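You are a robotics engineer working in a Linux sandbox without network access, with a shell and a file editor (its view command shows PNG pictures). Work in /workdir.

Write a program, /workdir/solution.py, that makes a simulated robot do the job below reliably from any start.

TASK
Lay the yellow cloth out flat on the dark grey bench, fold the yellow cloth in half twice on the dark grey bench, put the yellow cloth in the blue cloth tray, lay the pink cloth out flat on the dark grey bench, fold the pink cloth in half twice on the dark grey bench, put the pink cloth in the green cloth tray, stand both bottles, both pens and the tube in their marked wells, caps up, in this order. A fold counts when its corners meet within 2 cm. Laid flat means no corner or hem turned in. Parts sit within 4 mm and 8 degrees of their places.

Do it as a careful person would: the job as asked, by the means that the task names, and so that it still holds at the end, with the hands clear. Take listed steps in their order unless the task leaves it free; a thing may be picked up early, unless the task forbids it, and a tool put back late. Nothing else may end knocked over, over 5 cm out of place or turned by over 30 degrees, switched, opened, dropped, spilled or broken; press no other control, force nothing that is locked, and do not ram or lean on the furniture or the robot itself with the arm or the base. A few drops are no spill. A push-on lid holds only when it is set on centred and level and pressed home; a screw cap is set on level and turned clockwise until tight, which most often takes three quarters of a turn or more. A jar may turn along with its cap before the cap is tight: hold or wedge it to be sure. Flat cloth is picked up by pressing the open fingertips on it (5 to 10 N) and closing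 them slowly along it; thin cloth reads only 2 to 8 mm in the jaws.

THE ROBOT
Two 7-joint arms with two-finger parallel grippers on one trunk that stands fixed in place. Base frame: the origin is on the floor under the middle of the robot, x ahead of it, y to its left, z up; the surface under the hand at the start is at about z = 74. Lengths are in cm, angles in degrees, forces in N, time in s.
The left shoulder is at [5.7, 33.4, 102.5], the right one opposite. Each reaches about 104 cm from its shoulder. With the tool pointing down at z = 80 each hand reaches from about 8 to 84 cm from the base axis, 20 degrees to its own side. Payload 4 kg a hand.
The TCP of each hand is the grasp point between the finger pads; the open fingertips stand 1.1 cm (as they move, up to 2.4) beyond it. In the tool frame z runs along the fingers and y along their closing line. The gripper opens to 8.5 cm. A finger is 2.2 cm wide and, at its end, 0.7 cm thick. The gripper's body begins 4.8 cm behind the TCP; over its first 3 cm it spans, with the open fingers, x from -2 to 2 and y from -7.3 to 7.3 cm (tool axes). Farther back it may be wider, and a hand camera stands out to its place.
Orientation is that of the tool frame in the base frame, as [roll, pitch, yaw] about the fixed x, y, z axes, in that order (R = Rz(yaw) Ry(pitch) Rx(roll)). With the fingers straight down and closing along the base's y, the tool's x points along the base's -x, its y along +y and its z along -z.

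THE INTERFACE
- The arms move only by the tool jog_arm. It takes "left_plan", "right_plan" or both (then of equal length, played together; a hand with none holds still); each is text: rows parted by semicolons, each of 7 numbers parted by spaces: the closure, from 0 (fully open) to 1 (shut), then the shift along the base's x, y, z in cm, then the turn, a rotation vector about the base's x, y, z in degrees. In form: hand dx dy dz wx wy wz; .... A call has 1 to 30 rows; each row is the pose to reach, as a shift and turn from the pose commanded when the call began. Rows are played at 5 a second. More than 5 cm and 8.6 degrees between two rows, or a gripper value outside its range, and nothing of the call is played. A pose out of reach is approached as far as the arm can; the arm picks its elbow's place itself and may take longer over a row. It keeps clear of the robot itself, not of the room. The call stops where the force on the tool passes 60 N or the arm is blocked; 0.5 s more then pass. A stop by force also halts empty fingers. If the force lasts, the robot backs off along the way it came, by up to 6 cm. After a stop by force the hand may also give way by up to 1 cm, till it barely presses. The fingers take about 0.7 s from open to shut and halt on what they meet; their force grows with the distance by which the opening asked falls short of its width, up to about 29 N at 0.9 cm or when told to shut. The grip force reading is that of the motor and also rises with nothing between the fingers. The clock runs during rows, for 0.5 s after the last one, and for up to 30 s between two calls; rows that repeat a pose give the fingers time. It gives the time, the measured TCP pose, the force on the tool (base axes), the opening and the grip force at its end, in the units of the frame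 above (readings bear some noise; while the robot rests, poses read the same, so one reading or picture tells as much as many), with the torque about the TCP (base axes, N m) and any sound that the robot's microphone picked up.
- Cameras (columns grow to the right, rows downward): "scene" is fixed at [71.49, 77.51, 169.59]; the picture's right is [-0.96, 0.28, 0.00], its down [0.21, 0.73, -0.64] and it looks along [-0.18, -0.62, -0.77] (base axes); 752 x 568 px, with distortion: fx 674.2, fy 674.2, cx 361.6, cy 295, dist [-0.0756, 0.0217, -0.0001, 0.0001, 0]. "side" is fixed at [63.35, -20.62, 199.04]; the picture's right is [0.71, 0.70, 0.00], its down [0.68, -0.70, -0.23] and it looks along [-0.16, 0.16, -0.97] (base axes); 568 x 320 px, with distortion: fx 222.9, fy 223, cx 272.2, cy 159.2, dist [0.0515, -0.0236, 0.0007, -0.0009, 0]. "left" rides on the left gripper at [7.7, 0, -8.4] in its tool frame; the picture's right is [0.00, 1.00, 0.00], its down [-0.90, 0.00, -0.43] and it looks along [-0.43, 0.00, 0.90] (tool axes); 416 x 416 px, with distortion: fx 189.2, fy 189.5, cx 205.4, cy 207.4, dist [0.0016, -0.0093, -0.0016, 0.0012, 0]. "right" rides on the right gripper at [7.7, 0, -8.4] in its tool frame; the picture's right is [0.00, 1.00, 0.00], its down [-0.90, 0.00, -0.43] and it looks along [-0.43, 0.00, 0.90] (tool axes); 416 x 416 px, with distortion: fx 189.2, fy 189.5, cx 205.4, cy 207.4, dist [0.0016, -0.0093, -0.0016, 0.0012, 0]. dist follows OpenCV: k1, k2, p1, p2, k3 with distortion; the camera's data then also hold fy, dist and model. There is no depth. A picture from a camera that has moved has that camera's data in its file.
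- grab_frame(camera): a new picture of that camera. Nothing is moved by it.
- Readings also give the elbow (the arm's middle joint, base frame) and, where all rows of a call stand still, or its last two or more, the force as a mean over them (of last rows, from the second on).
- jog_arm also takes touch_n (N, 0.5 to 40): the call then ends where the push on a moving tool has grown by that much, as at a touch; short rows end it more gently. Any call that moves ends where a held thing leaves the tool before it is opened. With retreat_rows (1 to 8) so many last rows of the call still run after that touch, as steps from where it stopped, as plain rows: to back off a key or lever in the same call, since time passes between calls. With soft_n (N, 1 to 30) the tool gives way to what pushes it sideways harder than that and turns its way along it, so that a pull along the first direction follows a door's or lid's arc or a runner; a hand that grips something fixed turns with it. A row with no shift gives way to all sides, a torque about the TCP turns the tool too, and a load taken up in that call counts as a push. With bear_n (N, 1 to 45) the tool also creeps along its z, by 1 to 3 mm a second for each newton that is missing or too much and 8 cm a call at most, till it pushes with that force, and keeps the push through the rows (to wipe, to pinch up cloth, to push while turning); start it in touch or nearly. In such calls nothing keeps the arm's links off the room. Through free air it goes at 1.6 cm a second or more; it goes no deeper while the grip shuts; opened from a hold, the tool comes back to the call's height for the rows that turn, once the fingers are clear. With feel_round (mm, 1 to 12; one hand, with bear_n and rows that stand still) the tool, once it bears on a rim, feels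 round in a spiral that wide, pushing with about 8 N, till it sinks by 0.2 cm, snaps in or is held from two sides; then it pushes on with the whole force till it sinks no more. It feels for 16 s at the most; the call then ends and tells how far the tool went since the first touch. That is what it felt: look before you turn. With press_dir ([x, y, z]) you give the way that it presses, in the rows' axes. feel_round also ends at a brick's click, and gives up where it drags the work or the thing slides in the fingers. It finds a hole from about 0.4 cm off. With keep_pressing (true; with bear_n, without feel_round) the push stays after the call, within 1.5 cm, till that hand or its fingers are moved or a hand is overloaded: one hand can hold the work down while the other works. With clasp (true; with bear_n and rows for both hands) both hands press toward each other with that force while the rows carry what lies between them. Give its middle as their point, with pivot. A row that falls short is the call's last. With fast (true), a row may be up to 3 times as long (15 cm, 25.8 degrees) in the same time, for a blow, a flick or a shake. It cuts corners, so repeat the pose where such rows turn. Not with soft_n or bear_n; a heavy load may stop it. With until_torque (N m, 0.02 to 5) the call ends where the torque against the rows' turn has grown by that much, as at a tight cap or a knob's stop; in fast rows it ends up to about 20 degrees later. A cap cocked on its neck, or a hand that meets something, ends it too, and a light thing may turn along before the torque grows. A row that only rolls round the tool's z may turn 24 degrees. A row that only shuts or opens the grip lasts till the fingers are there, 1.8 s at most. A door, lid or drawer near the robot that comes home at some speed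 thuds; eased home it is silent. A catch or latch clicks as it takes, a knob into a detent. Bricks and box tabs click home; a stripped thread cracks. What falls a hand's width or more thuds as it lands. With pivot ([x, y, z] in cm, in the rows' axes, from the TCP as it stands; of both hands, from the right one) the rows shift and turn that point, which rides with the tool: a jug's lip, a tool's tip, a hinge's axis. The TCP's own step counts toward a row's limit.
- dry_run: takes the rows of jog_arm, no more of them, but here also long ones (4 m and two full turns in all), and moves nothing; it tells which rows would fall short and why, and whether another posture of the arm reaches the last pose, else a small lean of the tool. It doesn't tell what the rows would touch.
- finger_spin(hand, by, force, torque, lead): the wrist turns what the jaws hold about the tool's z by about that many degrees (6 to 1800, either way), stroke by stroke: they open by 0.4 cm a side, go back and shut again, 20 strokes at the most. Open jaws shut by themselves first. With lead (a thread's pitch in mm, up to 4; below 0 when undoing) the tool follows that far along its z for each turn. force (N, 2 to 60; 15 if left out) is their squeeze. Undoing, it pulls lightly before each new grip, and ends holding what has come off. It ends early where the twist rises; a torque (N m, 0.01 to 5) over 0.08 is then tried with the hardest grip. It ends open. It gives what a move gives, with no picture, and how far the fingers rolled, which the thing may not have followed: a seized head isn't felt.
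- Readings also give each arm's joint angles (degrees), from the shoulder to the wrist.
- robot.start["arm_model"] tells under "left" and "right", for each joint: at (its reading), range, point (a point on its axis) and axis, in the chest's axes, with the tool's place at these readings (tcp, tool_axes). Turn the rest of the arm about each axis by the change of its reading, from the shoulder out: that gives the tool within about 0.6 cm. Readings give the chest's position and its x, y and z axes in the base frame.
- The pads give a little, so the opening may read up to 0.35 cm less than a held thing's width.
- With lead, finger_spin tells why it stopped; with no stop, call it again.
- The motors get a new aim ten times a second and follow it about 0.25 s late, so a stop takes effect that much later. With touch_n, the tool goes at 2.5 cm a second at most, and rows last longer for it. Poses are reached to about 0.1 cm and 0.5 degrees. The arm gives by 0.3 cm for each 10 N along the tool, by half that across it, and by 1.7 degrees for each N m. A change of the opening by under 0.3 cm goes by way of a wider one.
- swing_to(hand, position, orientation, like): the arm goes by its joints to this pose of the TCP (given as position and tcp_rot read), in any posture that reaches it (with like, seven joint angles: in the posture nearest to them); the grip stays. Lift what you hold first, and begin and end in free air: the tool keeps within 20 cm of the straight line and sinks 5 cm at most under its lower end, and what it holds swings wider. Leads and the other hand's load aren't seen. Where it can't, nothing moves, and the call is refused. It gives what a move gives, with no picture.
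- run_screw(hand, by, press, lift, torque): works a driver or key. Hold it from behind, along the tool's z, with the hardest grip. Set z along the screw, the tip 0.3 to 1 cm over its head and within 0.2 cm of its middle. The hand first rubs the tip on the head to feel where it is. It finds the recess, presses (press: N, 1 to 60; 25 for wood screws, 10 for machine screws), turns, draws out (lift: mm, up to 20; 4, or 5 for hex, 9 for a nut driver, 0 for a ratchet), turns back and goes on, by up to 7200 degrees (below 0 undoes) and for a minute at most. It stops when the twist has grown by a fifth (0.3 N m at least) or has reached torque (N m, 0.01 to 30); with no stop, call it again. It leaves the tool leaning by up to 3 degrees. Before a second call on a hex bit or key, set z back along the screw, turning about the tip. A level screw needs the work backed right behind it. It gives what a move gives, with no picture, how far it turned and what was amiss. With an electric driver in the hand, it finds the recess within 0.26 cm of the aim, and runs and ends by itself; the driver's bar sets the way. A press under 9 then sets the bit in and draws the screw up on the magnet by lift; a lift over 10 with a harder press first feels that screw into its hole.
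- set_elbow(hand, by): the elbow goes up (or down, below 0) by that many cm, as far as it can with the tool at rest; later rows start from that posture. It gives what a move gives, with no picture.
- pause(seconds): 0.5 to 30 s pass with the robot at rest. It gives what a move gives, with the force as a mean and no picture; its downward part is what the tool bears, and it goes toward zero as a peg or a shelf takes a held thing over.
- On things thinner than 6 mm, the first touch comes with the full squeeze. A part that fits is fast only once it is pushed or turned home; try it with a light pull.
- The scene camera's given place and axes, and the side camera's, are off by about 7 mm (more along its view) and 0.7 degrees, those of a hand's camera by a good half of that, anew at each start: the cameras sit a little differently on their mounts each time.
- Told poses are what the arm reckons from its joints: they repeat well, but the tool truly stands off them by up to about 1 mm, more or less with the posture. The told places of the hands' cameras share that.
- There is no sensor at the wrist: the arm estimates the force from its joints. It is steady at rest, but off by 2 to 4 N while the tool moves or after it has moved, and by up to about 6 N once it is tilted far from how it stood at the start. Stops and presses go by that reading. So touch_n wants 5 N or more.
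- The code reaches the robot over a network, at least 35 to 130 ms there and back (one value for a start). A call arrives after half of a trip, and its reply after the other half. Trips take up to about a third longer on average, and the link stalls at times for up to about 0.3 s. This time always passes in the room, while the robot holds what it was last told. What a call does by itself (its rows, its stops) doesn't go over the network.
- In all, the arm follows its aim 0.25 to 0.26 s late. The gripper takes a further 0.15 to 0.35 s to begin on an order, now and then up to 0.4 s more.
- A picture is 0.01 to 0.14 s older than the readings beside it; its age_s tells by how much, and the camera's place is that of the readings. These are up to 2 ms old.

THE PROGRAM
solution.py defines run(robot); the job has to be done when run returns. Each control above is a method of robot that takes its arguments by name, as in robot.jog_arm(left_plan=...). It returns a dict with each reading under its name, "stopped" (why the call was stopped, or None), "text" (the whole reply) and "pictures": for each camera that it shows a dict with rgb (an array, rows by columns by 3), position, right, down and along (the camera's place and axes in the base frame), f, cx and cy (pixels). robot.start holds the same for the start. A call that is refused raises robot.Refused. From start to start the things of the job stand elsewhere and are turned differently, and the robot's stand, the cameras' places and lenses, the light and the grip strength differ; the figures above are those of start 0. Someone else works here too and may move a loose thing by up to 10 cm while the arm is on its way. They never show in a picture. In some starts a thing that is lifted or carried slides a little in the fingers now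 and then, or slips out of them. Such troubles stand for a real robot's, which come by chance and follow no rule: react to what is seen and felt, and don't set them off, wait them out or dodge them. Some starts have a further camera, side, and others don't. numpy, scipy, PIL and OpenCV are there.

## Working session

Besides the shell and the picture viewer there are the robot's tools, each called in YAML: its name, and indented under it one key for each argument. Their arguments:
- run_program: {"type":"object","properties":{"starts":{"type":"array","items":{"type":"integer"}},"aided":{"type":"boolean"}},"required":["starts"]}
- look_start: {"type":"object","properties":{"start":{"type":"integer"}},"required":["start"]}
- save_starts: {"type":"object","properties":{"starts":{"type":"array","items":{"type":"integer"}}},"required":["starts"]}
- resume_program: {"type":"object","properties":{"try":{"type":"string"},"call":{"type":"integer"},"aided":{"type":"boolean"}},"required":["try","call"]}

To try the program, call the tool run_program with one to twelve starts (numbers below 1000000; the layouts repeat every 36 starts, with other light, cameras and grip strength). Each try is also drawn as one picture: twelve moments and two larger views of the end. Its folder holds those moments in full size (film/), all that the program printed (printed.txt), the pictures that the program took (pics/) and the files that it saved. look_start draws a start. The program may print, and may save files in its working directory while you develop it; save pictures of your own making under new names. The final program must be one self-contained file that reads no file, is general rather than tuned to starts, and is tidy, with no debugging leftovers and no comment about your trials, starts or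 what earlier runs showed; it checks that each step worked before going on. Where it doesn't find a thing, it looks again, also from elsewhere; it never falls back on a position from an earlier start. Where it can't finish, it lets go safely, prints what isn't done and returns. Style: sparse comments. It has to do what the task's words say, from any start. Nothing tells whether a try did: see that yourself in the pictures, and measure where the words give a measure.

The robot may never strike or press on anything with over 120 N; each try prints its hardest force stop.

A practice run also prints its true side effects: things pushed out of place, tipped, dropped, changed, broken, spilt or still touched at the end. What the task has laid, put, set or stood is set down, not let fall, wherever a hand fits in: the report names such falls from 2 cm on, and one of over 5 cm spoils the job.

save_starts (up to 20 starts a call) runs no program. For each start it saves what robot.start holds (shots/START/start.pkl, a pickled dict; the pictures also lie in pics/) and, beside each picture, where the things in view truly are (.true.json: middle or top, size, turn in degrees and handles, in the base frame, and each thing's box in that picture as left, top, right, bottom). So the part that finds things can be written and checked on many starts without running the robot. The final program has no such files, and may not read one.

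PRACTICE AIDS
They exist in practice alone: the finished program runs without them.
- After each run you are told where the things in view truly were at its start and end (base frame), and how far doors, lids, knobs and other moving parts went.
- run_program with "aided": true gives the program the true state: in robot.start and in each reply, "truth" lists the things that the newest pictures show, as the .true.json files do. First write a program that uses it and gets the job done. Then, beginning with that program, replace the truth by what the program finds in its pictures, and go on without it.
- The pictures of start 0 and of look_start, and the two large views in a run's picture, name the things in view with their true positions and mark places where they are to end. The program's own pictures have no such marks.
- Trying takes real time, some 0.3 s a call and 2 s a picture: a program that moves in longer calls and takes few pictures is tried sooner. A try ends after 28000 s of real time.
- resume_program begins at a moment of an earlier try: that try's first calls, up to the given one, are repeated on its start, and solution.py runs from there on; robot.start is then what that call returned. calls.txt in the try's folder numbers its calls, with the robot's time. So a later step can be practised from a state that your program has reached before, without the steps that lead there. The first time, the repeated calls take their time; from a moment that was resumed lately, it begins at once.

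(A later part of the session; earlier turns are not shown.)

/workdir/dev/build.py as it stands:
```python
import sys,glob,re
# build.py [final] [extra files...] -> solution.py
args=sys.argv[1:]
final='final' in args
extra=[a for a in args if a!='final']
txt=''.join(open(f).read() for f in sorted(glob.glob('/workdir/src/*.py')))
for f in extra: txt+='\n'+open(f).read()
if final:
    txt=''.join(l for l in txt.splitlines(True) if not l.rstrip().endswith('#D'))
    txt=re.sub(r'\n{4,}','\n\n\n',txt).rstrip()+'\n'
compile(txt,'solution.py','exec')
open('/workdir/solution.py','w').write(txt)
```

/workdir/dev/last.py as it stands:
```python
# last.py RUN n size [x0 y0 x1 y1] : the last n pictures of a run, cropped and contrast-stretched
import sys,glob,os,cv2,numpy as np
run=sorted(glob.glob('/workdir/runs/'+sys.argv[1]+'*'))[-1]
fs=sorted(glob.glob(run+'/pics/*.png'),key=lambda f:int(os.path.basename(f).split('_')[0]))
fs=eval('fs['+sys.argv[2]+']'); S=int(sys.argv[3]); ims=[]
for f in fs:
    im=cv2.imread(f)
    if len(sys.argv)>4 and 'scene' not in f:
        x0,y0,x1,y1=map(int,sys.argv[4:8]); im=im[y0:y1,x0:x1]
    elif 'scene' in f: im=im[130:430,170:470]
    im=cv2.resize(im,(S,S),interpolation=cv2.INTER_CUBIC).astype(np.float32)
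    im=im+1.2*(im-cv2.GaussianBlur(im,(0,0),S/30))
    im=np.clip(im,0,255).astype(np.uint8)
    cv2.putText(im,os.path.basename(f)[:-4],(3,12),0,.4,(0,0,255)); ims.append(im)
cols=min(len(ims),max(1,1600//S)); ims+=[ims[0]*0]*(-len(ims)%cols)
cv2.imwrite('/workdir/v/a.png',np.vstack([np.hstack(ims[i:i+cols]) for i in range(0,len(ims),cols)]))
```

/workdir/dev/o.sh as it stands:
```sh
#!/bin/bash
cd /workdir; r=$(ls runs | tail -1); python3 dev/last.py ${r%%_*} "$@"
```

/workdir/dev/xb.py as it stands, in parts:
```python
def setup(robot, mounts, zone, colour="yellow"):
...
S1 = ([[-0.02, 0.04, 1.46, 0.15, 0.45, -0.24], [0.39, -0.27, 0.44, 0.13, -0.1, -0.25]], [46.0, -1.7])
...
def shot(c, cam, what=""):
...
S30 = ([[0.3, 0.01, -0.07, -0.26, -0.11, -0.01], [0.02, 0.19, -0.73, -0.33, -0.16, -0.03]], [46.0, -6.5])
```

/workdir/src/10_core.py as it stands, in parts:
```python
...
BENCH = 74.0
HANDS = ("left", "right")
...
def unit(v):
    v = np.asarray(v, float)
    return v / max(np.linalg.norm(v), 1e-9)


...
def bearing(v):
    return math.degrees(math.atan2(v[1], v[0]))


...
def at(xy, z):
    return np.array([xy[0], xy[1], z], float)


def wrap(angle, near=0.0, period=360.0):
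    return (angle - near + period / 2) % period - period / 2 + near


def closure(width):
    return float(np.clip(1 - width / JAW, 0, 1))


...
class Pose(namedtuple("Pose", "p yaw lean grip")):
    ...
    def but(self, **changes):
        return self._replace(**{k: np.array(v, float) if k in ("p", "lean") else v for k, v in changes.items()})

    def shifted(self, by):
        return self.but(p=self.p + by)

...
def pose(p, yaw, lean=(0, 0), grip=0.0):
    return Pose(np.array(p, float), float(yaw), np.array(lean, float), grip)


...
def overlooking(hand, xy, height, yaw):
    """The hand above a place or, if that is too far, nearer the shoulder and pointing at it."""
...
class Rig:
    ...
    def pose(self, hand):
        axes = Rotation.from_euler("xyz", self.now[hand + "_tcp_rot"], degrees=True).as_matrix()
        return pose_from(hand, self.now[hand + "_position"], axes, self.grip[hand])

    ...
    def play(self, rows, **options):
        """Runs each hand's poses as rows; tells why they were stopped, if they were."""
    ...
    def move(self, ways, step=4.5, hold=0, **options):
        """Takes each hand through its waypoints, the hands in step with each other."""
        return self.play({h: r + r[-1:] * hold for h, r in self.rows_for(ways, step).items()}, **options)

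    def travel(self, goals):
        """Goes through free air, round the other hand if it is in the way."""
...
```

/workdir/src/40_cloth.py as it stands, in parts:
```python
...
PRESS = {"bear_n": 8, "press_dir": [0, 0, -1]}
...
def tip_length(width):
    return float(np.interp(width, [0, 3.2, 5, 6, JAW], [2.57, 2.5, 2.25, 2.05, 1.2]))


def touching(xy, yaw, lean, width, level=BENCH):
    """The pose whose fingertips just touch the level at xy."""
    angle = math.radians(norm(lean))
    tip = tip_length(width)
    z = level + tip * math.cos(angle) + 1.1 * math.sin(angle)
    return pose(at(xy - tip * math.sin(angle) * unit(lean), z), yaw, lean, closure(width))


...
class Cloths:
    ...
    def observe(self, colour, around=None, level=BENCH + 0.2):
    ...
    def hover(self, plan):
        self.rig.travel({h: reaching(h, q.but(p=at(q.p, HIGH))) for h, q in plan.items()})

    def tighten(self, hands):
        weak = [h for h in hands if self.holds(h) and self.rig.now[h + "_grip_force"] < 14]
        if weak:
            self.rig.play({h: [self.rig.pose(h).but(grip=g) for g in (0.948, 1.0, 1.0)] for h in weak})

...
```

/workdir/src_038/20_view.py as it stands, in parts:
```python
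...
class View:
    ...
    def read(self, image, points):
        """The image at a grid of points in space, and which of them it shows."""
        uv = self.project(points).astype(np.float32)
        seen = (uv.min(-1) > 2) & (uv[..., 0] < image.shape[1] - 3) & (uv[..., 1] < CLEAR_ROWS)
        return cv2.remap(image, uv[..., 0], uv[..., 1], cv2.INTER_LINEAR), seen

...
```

resume_program:
  try: "runs/038_start1"
  call: 94
  aided: true

```text
start 1: the program ran to its end; ended at 330 s after 17 calls; force stops 0; side effects: none; picture: runs/044_start1/film.png
truly, at the start (base frame, cm): yellow cloth middle [59.3, 11.5, 75.8], its own corners [[49.8, 13.5, 74.1], [53.0, 6.2, 74.1], [65.7, 11.9, 74.1], [58.2, 19.6, 74.1]], 31% lying open; dark grey bench top [58.8, 2.0, 74.0], turned -90.0 degrees; blue cloth tray top [59.3, -29.5, 74.4], turned -90.0 degrees; pink cloth middle [59.9, -9.4, 75.6], its own corners [[51.3, -13.9, 74.1], [58.2, -11.3, 74.1], [70.6, -13.4, 74.1], [59.1, -13.7, 74.9]], 30% lying open; green cloth tray top [36.8, -29.5, 74.4], turned -90.0 degrees; kit block middle [58.5, 33.6, 75.5], turned -76.0 degrees; alcohol bottle middle [47.9, 48.0, 78.7], turned 178.0 degrees; cleaner bottle middle [31.6, 20.6, 78.7], turned 7.0 degrees; swab tube middle [40.6, 38.6, 78.1], turned -144.0 degrees; flux pen middle [46.7, 26.4, 74.8], turned -9.0 degrees; oil pen middle [31.5, 34.1, 74.8], turned 36.0 degrees; green cloth tray middle [36.8, -29.5, 75.2], turned -90.0 degrees; blue cloth tray middle [59.3, -29.5, 75.2], turned -90.0 degrees
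truly, at the end (base frame, cm): yellow cloth middle [49.6, -6.2, 74.6], its own corners [[43.5, 0.8, 74.3], [44.2, 0.0, 74.2], [42.9, -0.9, 74.1], [43.1, 1.0, 74.4]], 27% lying open; dark grey bench top [58.8, 2.0, 74.0], turned -90.0 degrees; blue cloth tray top [59.3, -29.5, 74.4], turned -90.0 degrees; pink cloth middle [79.9, -3.7, 76.1], its own corners [[73.7, -8.0, 74.1], [82.6, 3.0, 74.1], [80.8, -9.8, 74.2], [81.5, -14.7, 74.1]], 24% lying open; green cloth tray top [36.8, -29.5, 74.4], turned -90.0 degrees; kit block middle [58.5, 33.6, 75.5], turned -76.0 degrees; alcohol bottle middle [47.9, 48.0, 78.7], turned 178.0 degrees; cleaner bottle middle [31.6, 20.6, 78.7], turned 7.0 degrees; swab tube middle [40.6, 38.6, 78.1], turned -144.0 degrees; flux pen middle [46.7, 26.4, 74.8], turned -9.0 degrees; oil pen middle [31.5, 34.1, 74.8], turned 36.0 degrees; blue cloth tray middle [59.3, -29.5, 75.2], turned -90.0 degrees; green cloth tray middle [36.8, -29.5, 75.2], turned -90.0 degrees; tissue box middle [88.3, -22.0, 76.7], turned -91.0 degrees; finger cot box middle [88.8, -37.0, 77.5], turned -90.0 degrees
start w 8.52/0 8.52/0 top 75.8 44.1,14.3,74.1 43.7,-13.2,74.1 43.1,-13.7,74.3 42.9,14.2,74.2 [27.5, 0.8, 27.9, 1.2]
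arch w 2.11/1 2.09/0 top 77.3 43.1,11.1,74.1 43.8,-10.9,74.1 43.4,-11.4,74.3 42.7,11.2,74.3 [22.0, 0.6, 22.6, 0.4]
unpinned w 2.09/1 2.04/0 top 77.5 43.2,11.5,74.1 43.5,-10.7,74.1 43.1,-11.2,74.3 42.8,11.6,74.3 [22.2, 0.6, 22.8, 0.4]
shut w 0.48/27 0.36/26 top 77.9 43.1,10.6,74.1 43.5,-9.9,74.1 43.0,-10.2,74.3 42.9,10.9,74.3 [20.5, 0.6, 21.1, 0.4]
hang w 0.48/26 0.36/26 top 92.4 43.4,15.3,78.5 43.2,12.2,78.8 42.7,11.9,78.8 44.0,15.4,78.8 [3.1, 0.6, 3.7, 0.6]
laid w 0.48/26 0.41/26 top 78.8 43.7,1.0,74.3 44.3,0.2,74.2 43.0,-0.7,74.1 43.2,1.1,74.4 [1.0, 1.6, 1.8, 0.5]
free w 3.96/0 4.01/0 top 76.4 43.5,0.8,74.3 44.2,0.0,74.2 42.9,-0.9,74.1 43.1,1.0,74.4 [1.1, 1.6, 1.9, 0.4]
```

```bash
cd /workdir; dev/o.sh "-7:" 400 100 100 310 340
```

```text
(no output)
```

View /workdir/v/a.png

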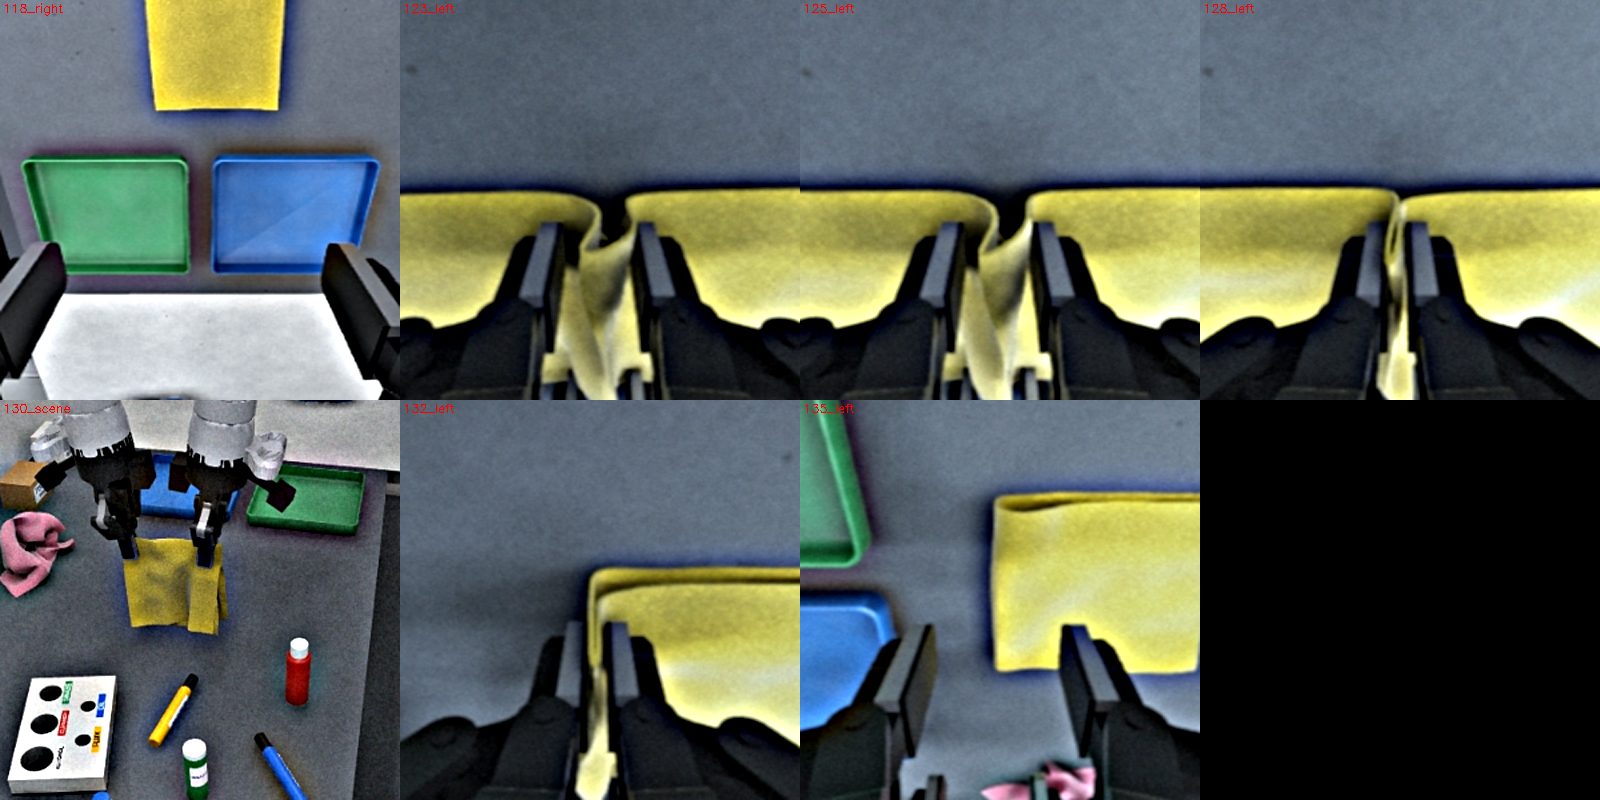

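```bash
cd /workdir
cat >> dev/xb.py <<'E'

def slanted(xy, z, way, angle, width, yaw, side=(0, 0), held=None):
    """fingers point against way; the lower fingertip's outer edge is at xy, z"""
    a = math.radians(angle)
    d, e = at(-way * math.sin(a), -math.cos(a)), at(-way * math.cos(a), math.sin(a))
    q = pose(at(xy, z) - tip_length(width) * d + (width / 2 + 0.7) * e, yaw, -angle * way + np.array(side), closure(width))
    return q if held is None else q.but(grip=1.0)

def gather2(c, plan, W, unpin=2.2, up=0.6):
    rig = c.rig
    rig.move({h: [q.shifted([0, 0, 4]), q.shifted([0, 0, 0.9])] for h, q in plan.items()})
    rig.play({h: [rig.pose(h)] * 6 for h in plan}, **PRESS)
    rig.play({h: [rig.pose(h).but(grip=g) for g in [*np.linspace(closure(W), closure(unpin), 9)[1:], closure(unpin)]] for h in plan}, **PRESS)
    rig.play({h: [rig.pose(h).shifted([0, 0, up]).but(grip=g) for g in [closure(unpin), closure(unpin), *np.linspace(closure(unpin), 0.985, 4)[1:], 0.948, 1.0]] for h in plan})
    c.tighten(plan)

def land2(c, way, lean, clear=0.25, reach=25):
    rig = c.rig
    poses = {h: rig.pose(h) for h in HANDS}
    low = 2.57 * math.cos(math.radians(lean)) + 0.95 * math.sin(math.radians(lean)) + clear
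    path = [(0, 15.8, 0), (10, 12.3, lean / 2), (reach - 6, low + 1.5, lean), (reach - 4, low, lean), (reach, low, lean)]
    print("stop", rig.move({h: [q.but(p=at(q.p[:2] + d * way, BENCH + z), lean=q.lean - l * way) for d, z, l in path] for h, q in poses.items()}, step=2.5))

def release2(c, hands, way, lean, opening=3.0):
    rig = c.rig
    a = math.radians(lean)
    e = at(-way * math.cos(a), math.sin(a))
    back = at(way * math.sin(a), math.cos(a))
    q = {h: rig.pose(h) for h in hands}
    rig.play({h: [q[h].shifted(0.35 * w * e + [0, 0, 0.1 * w]).but(grip=closure(w)) for w in (1, 2, opening, opening)] for h in hands})
    rig.move({h: [rig.pose(h).shifted(4 * back), rig.pose(h).shifted(4 * back + [0, 0, 6])] for h in hands}, step=2)
E
cat > dev/x5t.py <<'E'
def run(robot):
    rig, c = setup(robot, *S1)
    k = shot(c, "right", "start")
    y = k[:, 1].mean()
    W = 7.2
    plan = {"left": touching(np.array([45.0, y]), 0, (8, 0), W), "right": touching(np.array([55.3, y]), -180, (-8, 0), W)}
    c.hover(plan)
    gather2(c, plan, W)
    way = np.array([0, -1.0])
    rig.move({h: [rig.pose(h).shifted([0, 0, 12.5]), rig.pose(h).shifted([0, 17, 15])] for h in plan}, step=3, hold=3)
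    shot(c, "scene", "hang")
    land2(c, way, 28)
    shot(c, "left", "laid")
    release2(c, HANDS, way, 28)
    patch = c.observe("yellow", level=BENCH + 1)
    shot(c, "right", "folded")
    middles = (patch.quad + np.roll(patch.quad, -1, 0)) / 2
    k = int(np.argmin(middles[:, 1]))
    nose, out = middles[k], unit(middles[k] - middles[k - 2])
    print(np.round(patch.sides, 1), nose, out)
    h, A = "right", 35
    yaw = wrap(bearing(out) - 90, -180, 180)
    rig.travel({"left": overlooking("left", patch.middle + [-4, 26], 22, 90)})
    c.hover({h: slanted(nose + 1.0 * out, BENCH + 0.2, out, A, 4.5, yaw)})
    rig.move({h: slanted(nose + 1.0 * out, BENCH + 0.2, out, A, 4.5, yaw)}, step=2.5, hold=1)
    shot(c, h, "around")
    rig.play({h: [slanted(nose + s * out, BENCH + 0.2, out, A, w, yaw) for s, w in ((0.5, 4.5), (0, 4), (-0.3, 3.2), (-0.5, 2.4), (-0.6, 1.6), (-0.6, 0.9), (-0.6, 0.6))]})
    rig.play({h: [rig.pose(h).but(grip=g) for g in (0.985, 0.948, 1.0)]})
    c.tighten([h])
    shot(c, h, "shut")
    tray = np.array([59.3, -29.5])
    path = [(nose + 1 * out, 3.0), (tray + [0, 13], 4.2), (tray + [0, 7], 4.2), (tray + [0, 0], 2.5), (tray + [0, -4.5], 0.8), (tray + [0, -7], 0.8)]
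    ways = [slanted(xy, BENCH + z, way, A, 0.6, -180, held=True) for xy, z in path]
    rig.move({h: ways[:3]}, step=1.5)
    shot(c, "scene", "rim")
    print("stop", rig.move({h: ways[3:]}, step=1.5))
    shot(c, h, "in")
    release2(c, [h], way, A)
    rig.move({h: overlooking(h, tray, 22, -180)})
    shot(c, h, "free")
E
python3 dev/build.py dev/xb.py dev/x5t.py
```

```text
(no output)
```

resume_program:
  try: "runs/038_start1"
  call: 94
  aided: true

```text
start 1: the program ran to its end; ended at 352 s after 31 calls; force stops 0; side effects: none; picture: runs/045_start1/film.png
truly, at the start (base frame, cm): yellow cloth middle [59.3, 11.5, 75.8], its own corners [[49.8, 13.5, 74.1], [53.0, 6.2, 74.1], [65.7, 11.9, 74.1], [58.2, 19.6, 74.1]], 31% lying open; dark grey bench top [58.8, 2.0, 74.0], turned -90.0 degrees; blue cloth tray top [59.3, -29.5, 74.4], turned -90.0 degrees; pink cloth middle [59.9, -9.4, 75.6], its own corners [[51.3, -13.9, 74.1], [58.2, -11.3, 74.1], [70.6, -13.4, 74.1], [59.1, -13.7, 74.9]], 30% lying open; green cloth tray top [36.8, -29.5, 74.4], turned -90.0 degrees; kit block middle [58.5, 33.6, 75.5], turned -76.0 degrees; alcohol bottle middle [47.9, 48.0, 78.7], turned 178.0 degrees; cleaner bottle middle [31.6, 20.6, 78.7], turned 7.0 degrees; swab tube middle [40.6, 38.6, 78.1], turned -144.0 degrees; flux pen middle [46.7, 26.4, 74.8], turned -9.0 degrees; oil pen middle [31.5, 34.1, 74.8], turned 36.0 degrees; green cloth tray middle [36.8, -29.5, 75.2], turned -90.0 degrees; blue cloth tray middle [59.3, -29.5, 75.2], turned -90.0 degrees
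truly, at the end (base frame, cm): yellow cloth middle [59.2, -30.1, 75.0], its own corners [[53.2, -22.9, 74.9], [53.3, -23.2, 74.7], [52.6, -23.2, 74.5], [52.7, -25.5, 75.0]], 26% lying open; dark grey bench top [58.8, 2.0, 74.0], turned -90.0 degrees; blue cloth tray top [59.3, -29.5, 74.4], turned -90.0 degrees; pink cloth middle [79.9, -3.7, 76.1], its own corners [[73.7, -8.0, 74.1], [82.6, 3.0, 74.1], [80.8, -9.8, 74.2], [81.5, -14.7, 74.1]], 24% lying open; green cloth tray top [36.8, -29.5, 74.4], turned -90.0 degrees; kit block middle [58.5, 33.6, 75.5], turned -76.0 degrees; alcohol bottle middle [47.9, 48.0, 78.7], turned 178.0 degrees; cleaner bottle middle [31.6, 20.6, 78.7], turned 7.0 degrees; swab tube middle [40.6, 38.6, 78.1], turned -144.0 degrees; flux pen middle [46.7, 26.4, 74.8], turned -9.0 degrees; oil pen middle [31.5, 34.1, 74.8], turned 36.0 degrees; blue cloth tray middle [59.3, -29.5, 75.2], turned -90.0 degrees; green cloth tray middle [36.8, -29.5, 75.2], turned -90.0 degrees; tissue box middle [88.3, -22.0, 76.7], turned -91.0 degrees; finger cot box middle [88.8, -37.0, 77.5], turned -90.0 degrees
start w 8.52/0 8.52/0 top 75.8 44.1,14.3,74.1 43.7,-13.2,74.1 43.1,-13.7,74.3 42.9,14.2,74.2 [27.5, 0.8, 27.9, 1.2]
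hang w 0.48/27 0.36/27 top 92.3 43.3,15.4,78.3 43.4,13.1,78.5 42.9,12.3,78.7 43.6,15.6,79.0 [2.3, 0.9, 3.4, 0.4]
stop None
laid w 0.55/26 0.41/27 top 77.8 44.6,1.3,74.3 44.8,1.0,74.1 43.7,0.1,74.1 44.3,1.2,74.7 [0.4, 1.4, 1.3, 0.3]
folded w 8.52/0 8.52/0 top 76.1 44.7,1.8,74.4 44.9,1.5,74.1 43.8,0.6,74.1 44.4,1.7,74.7 [0.4, 1.4, 1.3, 0.3]
[13.6 13.6 13.7 13.6] [ 49.34887094 -12.93575751] [-0.11359085 -0.99352761]
around w 8.52/0 4.51/0 top 76.1 44.7,1.8,74.4 44.9,1.5,74.1 43.8,0.6,74.1 44.4,1.7,74.7 [0.4, 1.4, 1.3, 0.3]
shut w 8.52/0 0.36/27 top 77.5 44.6,1.6,74.3 44.8,1.5,74.1 43.7,0.6,74.1 44.9,-0.1,74.7 [0.2, 1.4, 1.4, 1.7]
rim w 8.52/0 0.31/27 top 80.7 52.9,-10.4,74.4 53.1,-10.6,74.1 52.1,-11.6,74.1 53.3,-12.6,74.7 [0.3, 1.4, 1.6, 2.2]
stop None
in w 8.52/0 0.31/27 top 77.4 53.2,-23.0,74.8 53.3,-23.3,74.7 52.6,-23.3,74.5 52.8,-25.7,75.2 [0.3, 0.7, 2.4, 2.7]
free w 8.52/0 8.52/0 top 77.6 53.2,-22.9,74.9 53.3,-23.2,74.7 52.6,-23.2,74.5 52.7,-25.5,75.0 [0.3, 0.7, 2.3, 2.6]
```

```bash
cd /workdir; dev/o.sh "-10:" 320 60 60 350 350
```

```text
(no output)
```

View /workdir/v/a.png

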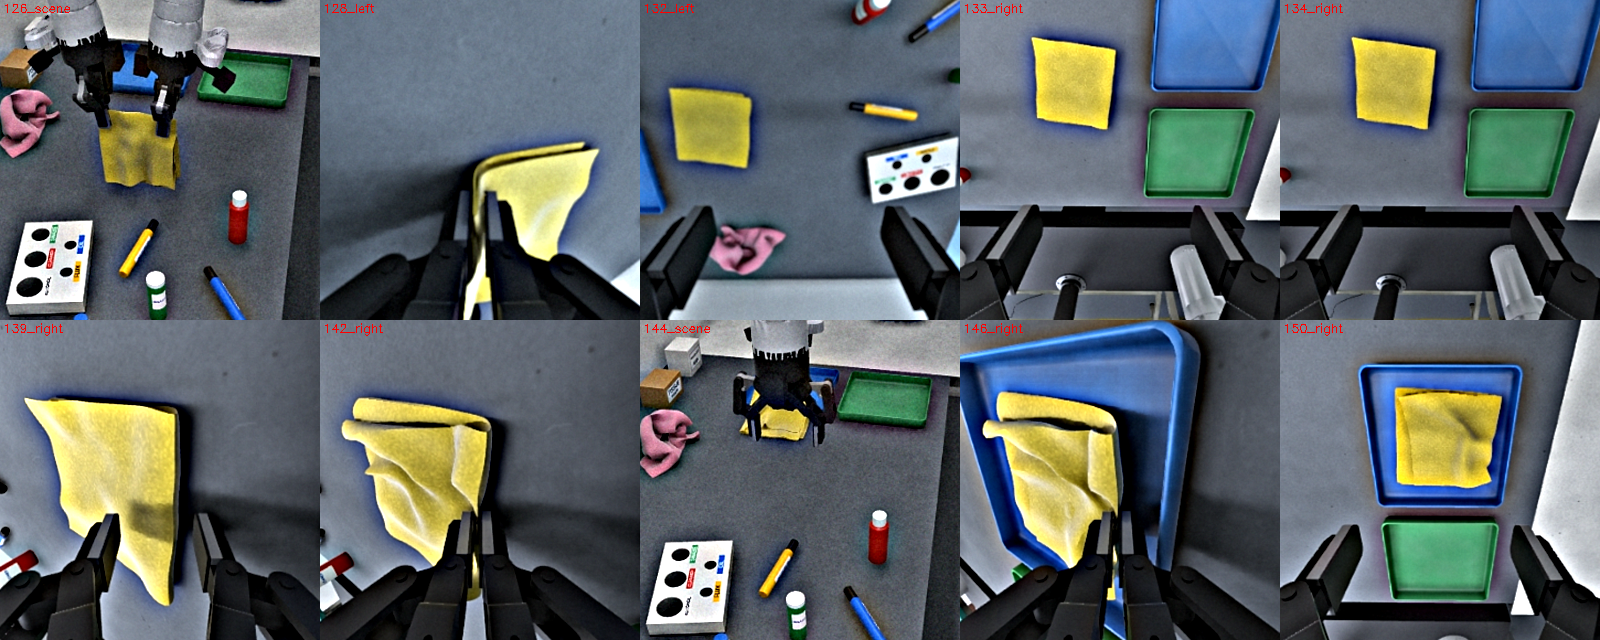

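```bash
cd /workdir
python3 - <<'E'
s=open('/workdir/dev/x5t.py').read()
s=s.replace("shifted([0, 17, 15])","shifted([0, 19, 15])").replace("land2(c, way, 28)","land2(c, way, 36, reach=21)").replace("release2(c, HANDS, way, 28)","release2(c, HANDS, way, 36)")
s=s.replace('h, A = "right", 35','h, A = "right", 54')
a=s.index("    c.hover({h: slanted"); b=s.index("    rig.play({h: [rig.pose(h).but(grip=g) for g in (0.985")
s=s[:a]+'''    c.hover({h: slanted(nose + 1.2 * out, BENCH + 0.15, out, A, 3.2, yaw)})
    rig.move({h: slanted(nose + 1.2 * out, BENCH + 0.15, out, A, 3.2, yaw)}, step=2.5, hold=1)
    rig.move({h: slanted(nose - 0.6 * out, BENCH + 0.15, out, A, 3.2, yaw)}, step=0.5, hold=1)
    shot(c, h, "around")
    rig.play({h: [slanted(nose + s * out, BENCH + z, out, A, w, yaw) for s, z, w in ((-0.6, 0.2, 2.4), (-0.7, 0.3, 1.7), (-0.9, 0.3, 1.2), (-1.1, 0.3, 0.8), (-1.2, 0.3, 0.6))]})
'''+s[b:]
s=s.replace("ways = [slanted(xy, BENCH + z, way, A, 0.6, -180, held=True) for xy, z in path]","ways = [slanted(xy, BENCH + z, way, a, 0.6, -180, held=True) for (xy, z), a in zip(path, (A, A, A, 45, 40, 40))]")
s=s.replace("(tray + [0, -4.5], 0.8), (tray + [0, -7], 0.8)]","(tray + [0, -4.5], 1.3), (tray + [0, -6.2], 1.3)]").replace("(tray + [0, 0], 2.5)","(tray + [0, 0], 3.0)")
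s=s.replace("release2(c, [h], way, A)","release2(c, [h], way, 40)")
open('/workdir/dev/x5t.py','w').write(s)
E
python3 dev/build.py dev/xb.py dev/x5t.py
```

```text
(no output)
```

resume_program:
  try: "runs/038_start1"
  call: 94
  aided: true

```text
start 1: the program ran to its end; ended at 352 s after 32 calls; force stops 0; side effects: none; picture: runs/046_start1/film.png
truly, at the start (base frame, cm): yellow cloth middle [59.3, 11.5, 75.8], its own corners [[49.8, 13.5, 74.1], [53.0, 6.2, 74.1], [65.7, 11.9, 74.1], [58.2, 19.6, 74.1]], 31% lying open; dark grey bench top [58.8, 2.0, 74.0], turned -90.0 degrees; blue cloth tray top [59.3, -29.5, 74.4], turned -90.0 degrees; pink cloth middle [59.9, -9.4, 75.6], its own corners [[51.3, -13.9, 74.1], [58.2, -11.3, 74.1], [70.6, -13.4, 74.1], [59.1, -13.7, 74.9]], 30% lying open; green cloth tray top [36.8, -29.5, 74.4], turned -90.0 degrees; kit block middle [58.5, 33.6, 75.5], turned -76.0 degrees; alcohol bottle middle [47.9, 48.0, 78.7], turned 178.0 degrees; cleaner bottle middle [31.6, 20.6, 78.7], turned 7.0 degrees; swab tube middle [40.6, 38.6, 78.1], turned -144.0 degrees; flux pen middle [46.7, 26.4, 74.8], turned -9.0 degrees; oil pen middle [31.5, 34.1, 74.8], turned 36.0 degrees; green cloth tray middle [36.8, -29.5, 75.2], turned -90.0 degrees; blue cloth tray middle [59.3, -29.5, 75.2], turned -90.0 degrees
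truly, at the end (base frame, cm): yellow cloth middle [59.8, -29.2, 74.9], its own corners [[54.3, -21.9, 74.8], [54.2, -22.4, 74.7], [53.8, -22.3, 74.5], [53.9, -22.1, 75.0]], 27% lying open; dark grey bench top [58.8, 2.0, 74.0], turned -90.0 degrees; blue cloth tray top [59.3, -29.5, 74.4], turned -90.0 degrees; pink cloth middle [79.9, -3.7, 76.1], its own corners [[73.7, -8.0, 74.1], [82.6, 3.0, 74.1], [80.8, -9.8, 74.2], [81.5, -14.7, 74.1]], 24% lying open; green cloth tray top [36.8, -29.5, 74.4], turned -90.0 degrees; kit block middle [58.5, 33.6, 75.5], turned -76.0 degrees; alcohol bottle middle [47.9, 48.0, 78.7], turned 178.0 degrees; cleaner bottle middle [31.6, 20.6, 78.7], turned 7.0 degrees; swab tube middle [40.6, 38.6, 78.1], turned -144.0 degrees; flux pen middle [46.7, 26.4, 74.8], turned -9.0 degrees; oil pen middle [31.5, 34.1, 74.8], turned 36.0 degrees; blue cloth tray middle [59.3, -29.5, 75.2], turned -90.0 degrees; green cloth tray middle [36.8, -29.5, 75.2], turned -90.0 degrees; tissue box middle [88.3, -22.0, 76.7], turned -91.0 degrees; finger cot box middle [88.8, -37.0, 77.5], turned -90.0 degrees; black plug middle [50.4, 61.3, 74.6], turned -90.0 degrees
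start w 8.52/0 8.52/0 top 75.8 44.1,14.3,74.1 43.7,-13.2,74.1 43.1,-13.7,74.3 42.9,14.2,74.2 [27.5, 0.8, 27.9, 1.2]
hang w 0.48/27 0.36/27 top 92.0 43.3,15.7,78.2 43.3,12.9,78.3 43.0,12.0,78.4 43.8,15.8,78.7 [2.8, 0.9, 3.9, 0.5]
stop None
laid w 0.48/26 0.36/27 top 77.8 42.5,2.9,74.1 42.6,1.7,74.1 41.9,-0.5,74.1 43.0,3.7,74.1 [1.2, 2.3, 4.3, 0.9]
folded w 8.47/0 8.47/0 top 76.8 42.5,3.6,74.1 42.5,2.3,74.1 41.6,0.1,74.1 42.6,4.2,74.2 [1.3, 2.4, 4.2, 0.6]
[12.7 13.4 13.7 13.4] [49.62220262 -9.12418199] [ 0.03455235 -0.99940289]
around w 8.47/0 3.19/0 top 76.8 42.5,3.6,74.1 42.5,2.3,74.1 41.6,0.1,74.1 42.6,4.2,74.2 [1.3, 2.4, 4.2, 0.6]
shut w 8.47/0 0.29/27 top 76.4 42.4,3.8,74.1 42.4,2.5,74.1 41.5,0.3,74.1 42.4,4.1,74.2 [1.3, 2.4, 3.9, 0.3]
rim w 8.47/0 0.24/27 top 79.8 53.9,-10.5,74.2 53.8,-11.2,74.1 52.6,-13.1,74.1 53.8,-10.7,74.4 [0.7, 2.2, 2.7, 0.2]
stop None
in w 8.47/0 0.24/27 top 77.2 54.3,-21.9,74.8 54.2,-22.3,74.7 53.8,-22.3,74.5 53.8,-22.1,75.0 [0.4, 0.4, 0.2, 0.5]
free w 8.47/0 8.52/0 top 76.3 54.3,-21.9,74.8 54.2,-22.4,74.7 53.8,-22.3,74.5 53.9,-22.1,75.0 [0.5, 0.4, 0.2, 0.4]
```

```bash
cd /workdir; dev/o.sh "-5:" 320 60 60 350 350; tail -16 runs/046_start1/log.txt | cut -c1-170
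```

```text
#17 jog_ 2s t=330.2 l 45.5 23.4 96.0 y90 l-0,0 F-1,-0,0 w8.47/0   
#18 jog_ 2s t=332.6 r 49.8 -11.0 87.0 y-178 l-2,54 F-2,-0,-0 w3.19/0   
#19 jog_ 1s t=334.1 r 49.7 -10.9 77.7 y-178 l-2,53 F-2,-0,6 w3.19/0   
#20 jog_ 2s t=335.7 r 49.6 -9.3 77.2 y-178 l-2,55 F-2,-2,-1 w3.19/0   
#21 grab 2s t=335.7 right  
#22 jog_ 4s t=337.5 r 49.6 -9.4 76.7 y-178 l-2,54 F-2,-2,-1 w0.67/0   
#23 jog_ 6s t=339.7 r 49.6 -9.4 76.7 y-178 l-2,54 F-2,-0,-1 w0.29/27   
#24 grab 2s t=339.7 right  
#25 jog_ 11s t=343.6 r 59.3 -24.1 80.4 y-180 l-0,54 F-2,1,-1 w0.24/27   
#26 grab 2s t=343.6 scene  
#27 jog_ 10s t=346.4 r 59.3 -36.5 77.9 y-180 l0,40 F-1,0,1 w0.24/27   
#28 grab 1s t=346.4 right  
#29 jog_ 5s t=347.9 r 59.3 -35.7 78.9 y-180 l0,40 F-2,-3,-0 w3.05/0   
#30 jog_ 4s t=349.6 r 59.3 -38.3 88.0 y-180 l0,40 F-2,-2,0 w3.05/0   
#31 jog_ 1s t=351.6 r 59.3 -29.5 96.0 y-180 l-0,0 F-0,-0,2 w8.52/0   
#32 grab 1s t=351.6 right  
```

View /workdir/v/a.png

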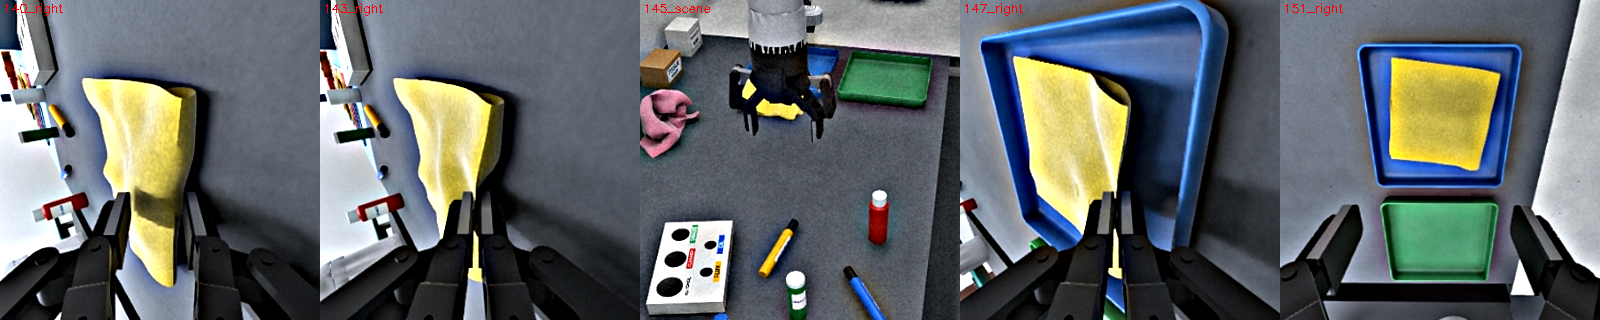

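```bash
cd /workdir
cat > dev/x6.py <<'E'
def run(robot):
    rig, c = setup(robot, *S30)
    k = shot(c, "right", "start")
    T = np.array([60.8, -19.0])
    out = unit(T - k[1][:2])
    H = T - 1.39 * out
    h = "right"
    yaw = wrap(bearing(out) + 90, -146, 180)
    rig.travel({"left": overlooking("left", T - 14 * out + [0, 12], 16, 230)})
    def upright(s, z, w):
        return pose(at(H + (s + w / 2) * out, BENCH + z + tip_length(w)), yaw, grip=closure(w))
    rig.travel({h: upright(-3, 6, 3.5)})
    rig.move({h: [upright(-3, 2, 3.5), upright(-3, 0.35, 3.5)]}, step=2, hold=1)
    rig.move({h: upright(-0.1, 0.35, 3.5)}, step=0.7, hold=1)
    shot(c, h, "swept")
    rig.play({h: [upright(-0.1, 0.35, w) for w in (2.8, 2.1, 1.4, 0.8, 0.4)]})
    rig.play({h: [rig.pose(h).but(grip=g) for g in (0.985, 0.948, 1.0)]})
    c.tighten([h])
    shot(c, h, "clamped")
    def held(s, z, a):
        r = math.radians(a)
        return pose(at(H + s * out, BENCH + z) + 2.57 * at(out * math.sin(r), math.cos(r)), yaw, -a * out, 1.0)
    print(rig.move({h: [held(-1.5, 3.5, 0), held(-8, 8, 25), held(-11, 8, 55)]}, step=2, hold=1))
    shot(c, h, "bent")
    shot(c, "scene", "bent")
    print(rig.move({h: [held(-6, 7, 40), held(-1, 3.5, 45), held(0.6, 1.2, 50)]}, step=2))
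    shot(c, h, "back")
    rig.move({h: rig.pose(h).shifted([0, 0, 0.6]).but(grip=closure(1.5))}, hold=2)
    rig.move({h: [rig.pose(h).shifted(at(2.5 * out, 1.5)), rig.pose(h).shifted(at(2.5 * out, 6))]}, step=2)
    rig.move({h: pose(at(H - 1.0 * out, BENCH + 5.5), yaw)}, hold=2)
    shot(c, h, "free")
E
python3 dev/build.py dev/xb.py dev/x6.py
```

```text
(no output)
```

resume_program:
  try: "runs/038_start30"
  call: 77
  aided: true

```text
start 30: the program ran to its end; ended at 226 s after 18 calls; force stops 0; side effects: none; picture: runs/047_start30/film.png
truly, at the start (base frame, cm): yellow cloth middle [49.6, 6.7, 75.8], its own corners [[40.7, 9.8, 74.1], [44.0, 1.8, 74.6], [58.8, 5.6, 74.1], [53.0, 15.0, 74.7]], 32% lying open; dark grey bench top [53.8, -3.0, 74.0], turned -90.0 degrees; blue cloth tray top [54.3, -34.5, 74.4], turned -90.0 degrees; pink cloth middle [62.5, -10.6, 75.6], its own corners [[54.1, -15.2, 74.1], [60.9, -12.6, 74.1], [69.5, -19.3, 74.1], [60.9, -14.0, 74.6]], 31% lying open; green cloth tray top [31.8, -34.5, 74.4], turned -90.0 degrees; kit block middle [61.5, 25.7, 75.5], turned 133.0 degrees; alcohol bottle middle [44.2, 42.6, 78.7], turned 176.0 degrees; cleaner bottle middle [32.6, 15.5, 78.7], turned 98.0 degrees; swab tube middle [41.0, 26.2, 78.1], turned -32.0 degrees; flux pen middle [34.0, 25.6, 74.8], turned 2.0 degrees; oil pen middle [27.6, 33.7, 74.8], turned 18.0 degrees; blue cloth tray middle [54.3, -34.5, 75.2], turned -90.0 degrees; green cloth tray middle [31.8, -34.5, 75.2], turned -90.0 degrees; tissue box middle [83.3, -27.0, 76.7], turned -91.0 degrees
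truly, at the end (base frame, cm): yellow cloth middle [47.2, -6.1, 74.2], its own corners [[60.9, 8.1, 74.1], [33.8, 6.9, 74.4], [33.5, -19.9, 74.1], [60.8, -19.3, 74.5]], 99% lying open; dark grey bench top [53.8, -3.0, 74.0], turned -90.0 degrees; blue cloth tray top [54.3, -34.5, 74.4], turned -90.0 degrees; pink cloth middle [81.0, -5.0, 75.9], its own corners [[74.8, -5.1, 74.1], [83.0, 9.7, 74.1], [74.7, -7.1, 74.1], [79.2, -17.5, 74.1]], 34% lying open; green cloth tray top [31.8, -34.5, 74.4], turned -90.0 degrees; kit block middle [61.5, 25.7, 75.5], turned 133.0 degrees; alcohol bottle middle [44.2, 42.6, 78.7], turned 176.0 degrees; cleaner bottle middle [32.6, 15.5, 78.7], turned 98.0 degrees; swab tube middle [41.0, 26.2, 78.1], turned -32.0 degrees; flux pen middle [34.0, 25.6, 74.8], turned 2.0 degrees; oil pen middle [27.6, 33.7, 74.8], turned 18.0 degrees; blue cloth tray middle [54.3, -34.5, 75.2], turned -90.0 degrees; tissue box middle [83.3, -27.0, 76.7], turned -91.0 degrees; green cloth tray middle [31.8, -34.5, 75.2], turned -90.0 degrees; finger cot box middle [83.8, -42.0, 77.5], turned -90.0 degrees
start w 8.53/0 8.53/0 top 75.3 60.9,8.1,74.1 33.8,6.9,74.4 33.5,-19.9,74.1 59.7,-18.1,75.3 [27.1, 26.8, 26.3, 26.2]
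swept w 8.53/0 3.51/0 top 75.3 60.9,8.1,74.1 33.8,6.9,74.4 33.5,-19.9,74.1 59.7,-18.1,75.3 [27.1, 26.8, 26.3, 26.2]
clamped w 8.53/0 0.16/29 top 75.4 60.9,8.1,74.1 33.8,6.9,74.4 33.5,-19.9,74.1 59.8,-18.2,75.4 [27.1, 26.8, 26.4, 26.3]
None
bent w 8.53/0 0.16/29 top 82.6 60.9,8.1,74.1 33.8,6.9,74.4 33.5,-19.9,74.1 52.3,-11.2,82.6 [27.1, 26.8, 20.7, 21.1]
bent w 8.53/0 0.16/29 top 82.6 60.9,8.1,74.1 33.8,6.9,74.4 33.5,-19.9,74.1 52.3,-11.2,82.6 [27.1, 26.8, 20.7, 21.1]
None
back w 8.53/0 0.16/29 top 75.8 60.9,8.1,74.1 33.8,6.9,74.4 33.5,-19.9,74.1 60.6,-19.1,75.8 [27.1, 26.8, 27.1, 27.2]
free w 8.53/0 8.48/0 top 74.8 60.9,8.1,74.1 33.8,6.9,74.4 33.5,-19.9,74.1 60.8,-19.3,74.5 [27.1, 26.8, 27.3, 27.4]
```

```bash
cd /workdir; dev/o.sh "-6:" 320 90 110 320 340
```

```text
(no output)
```

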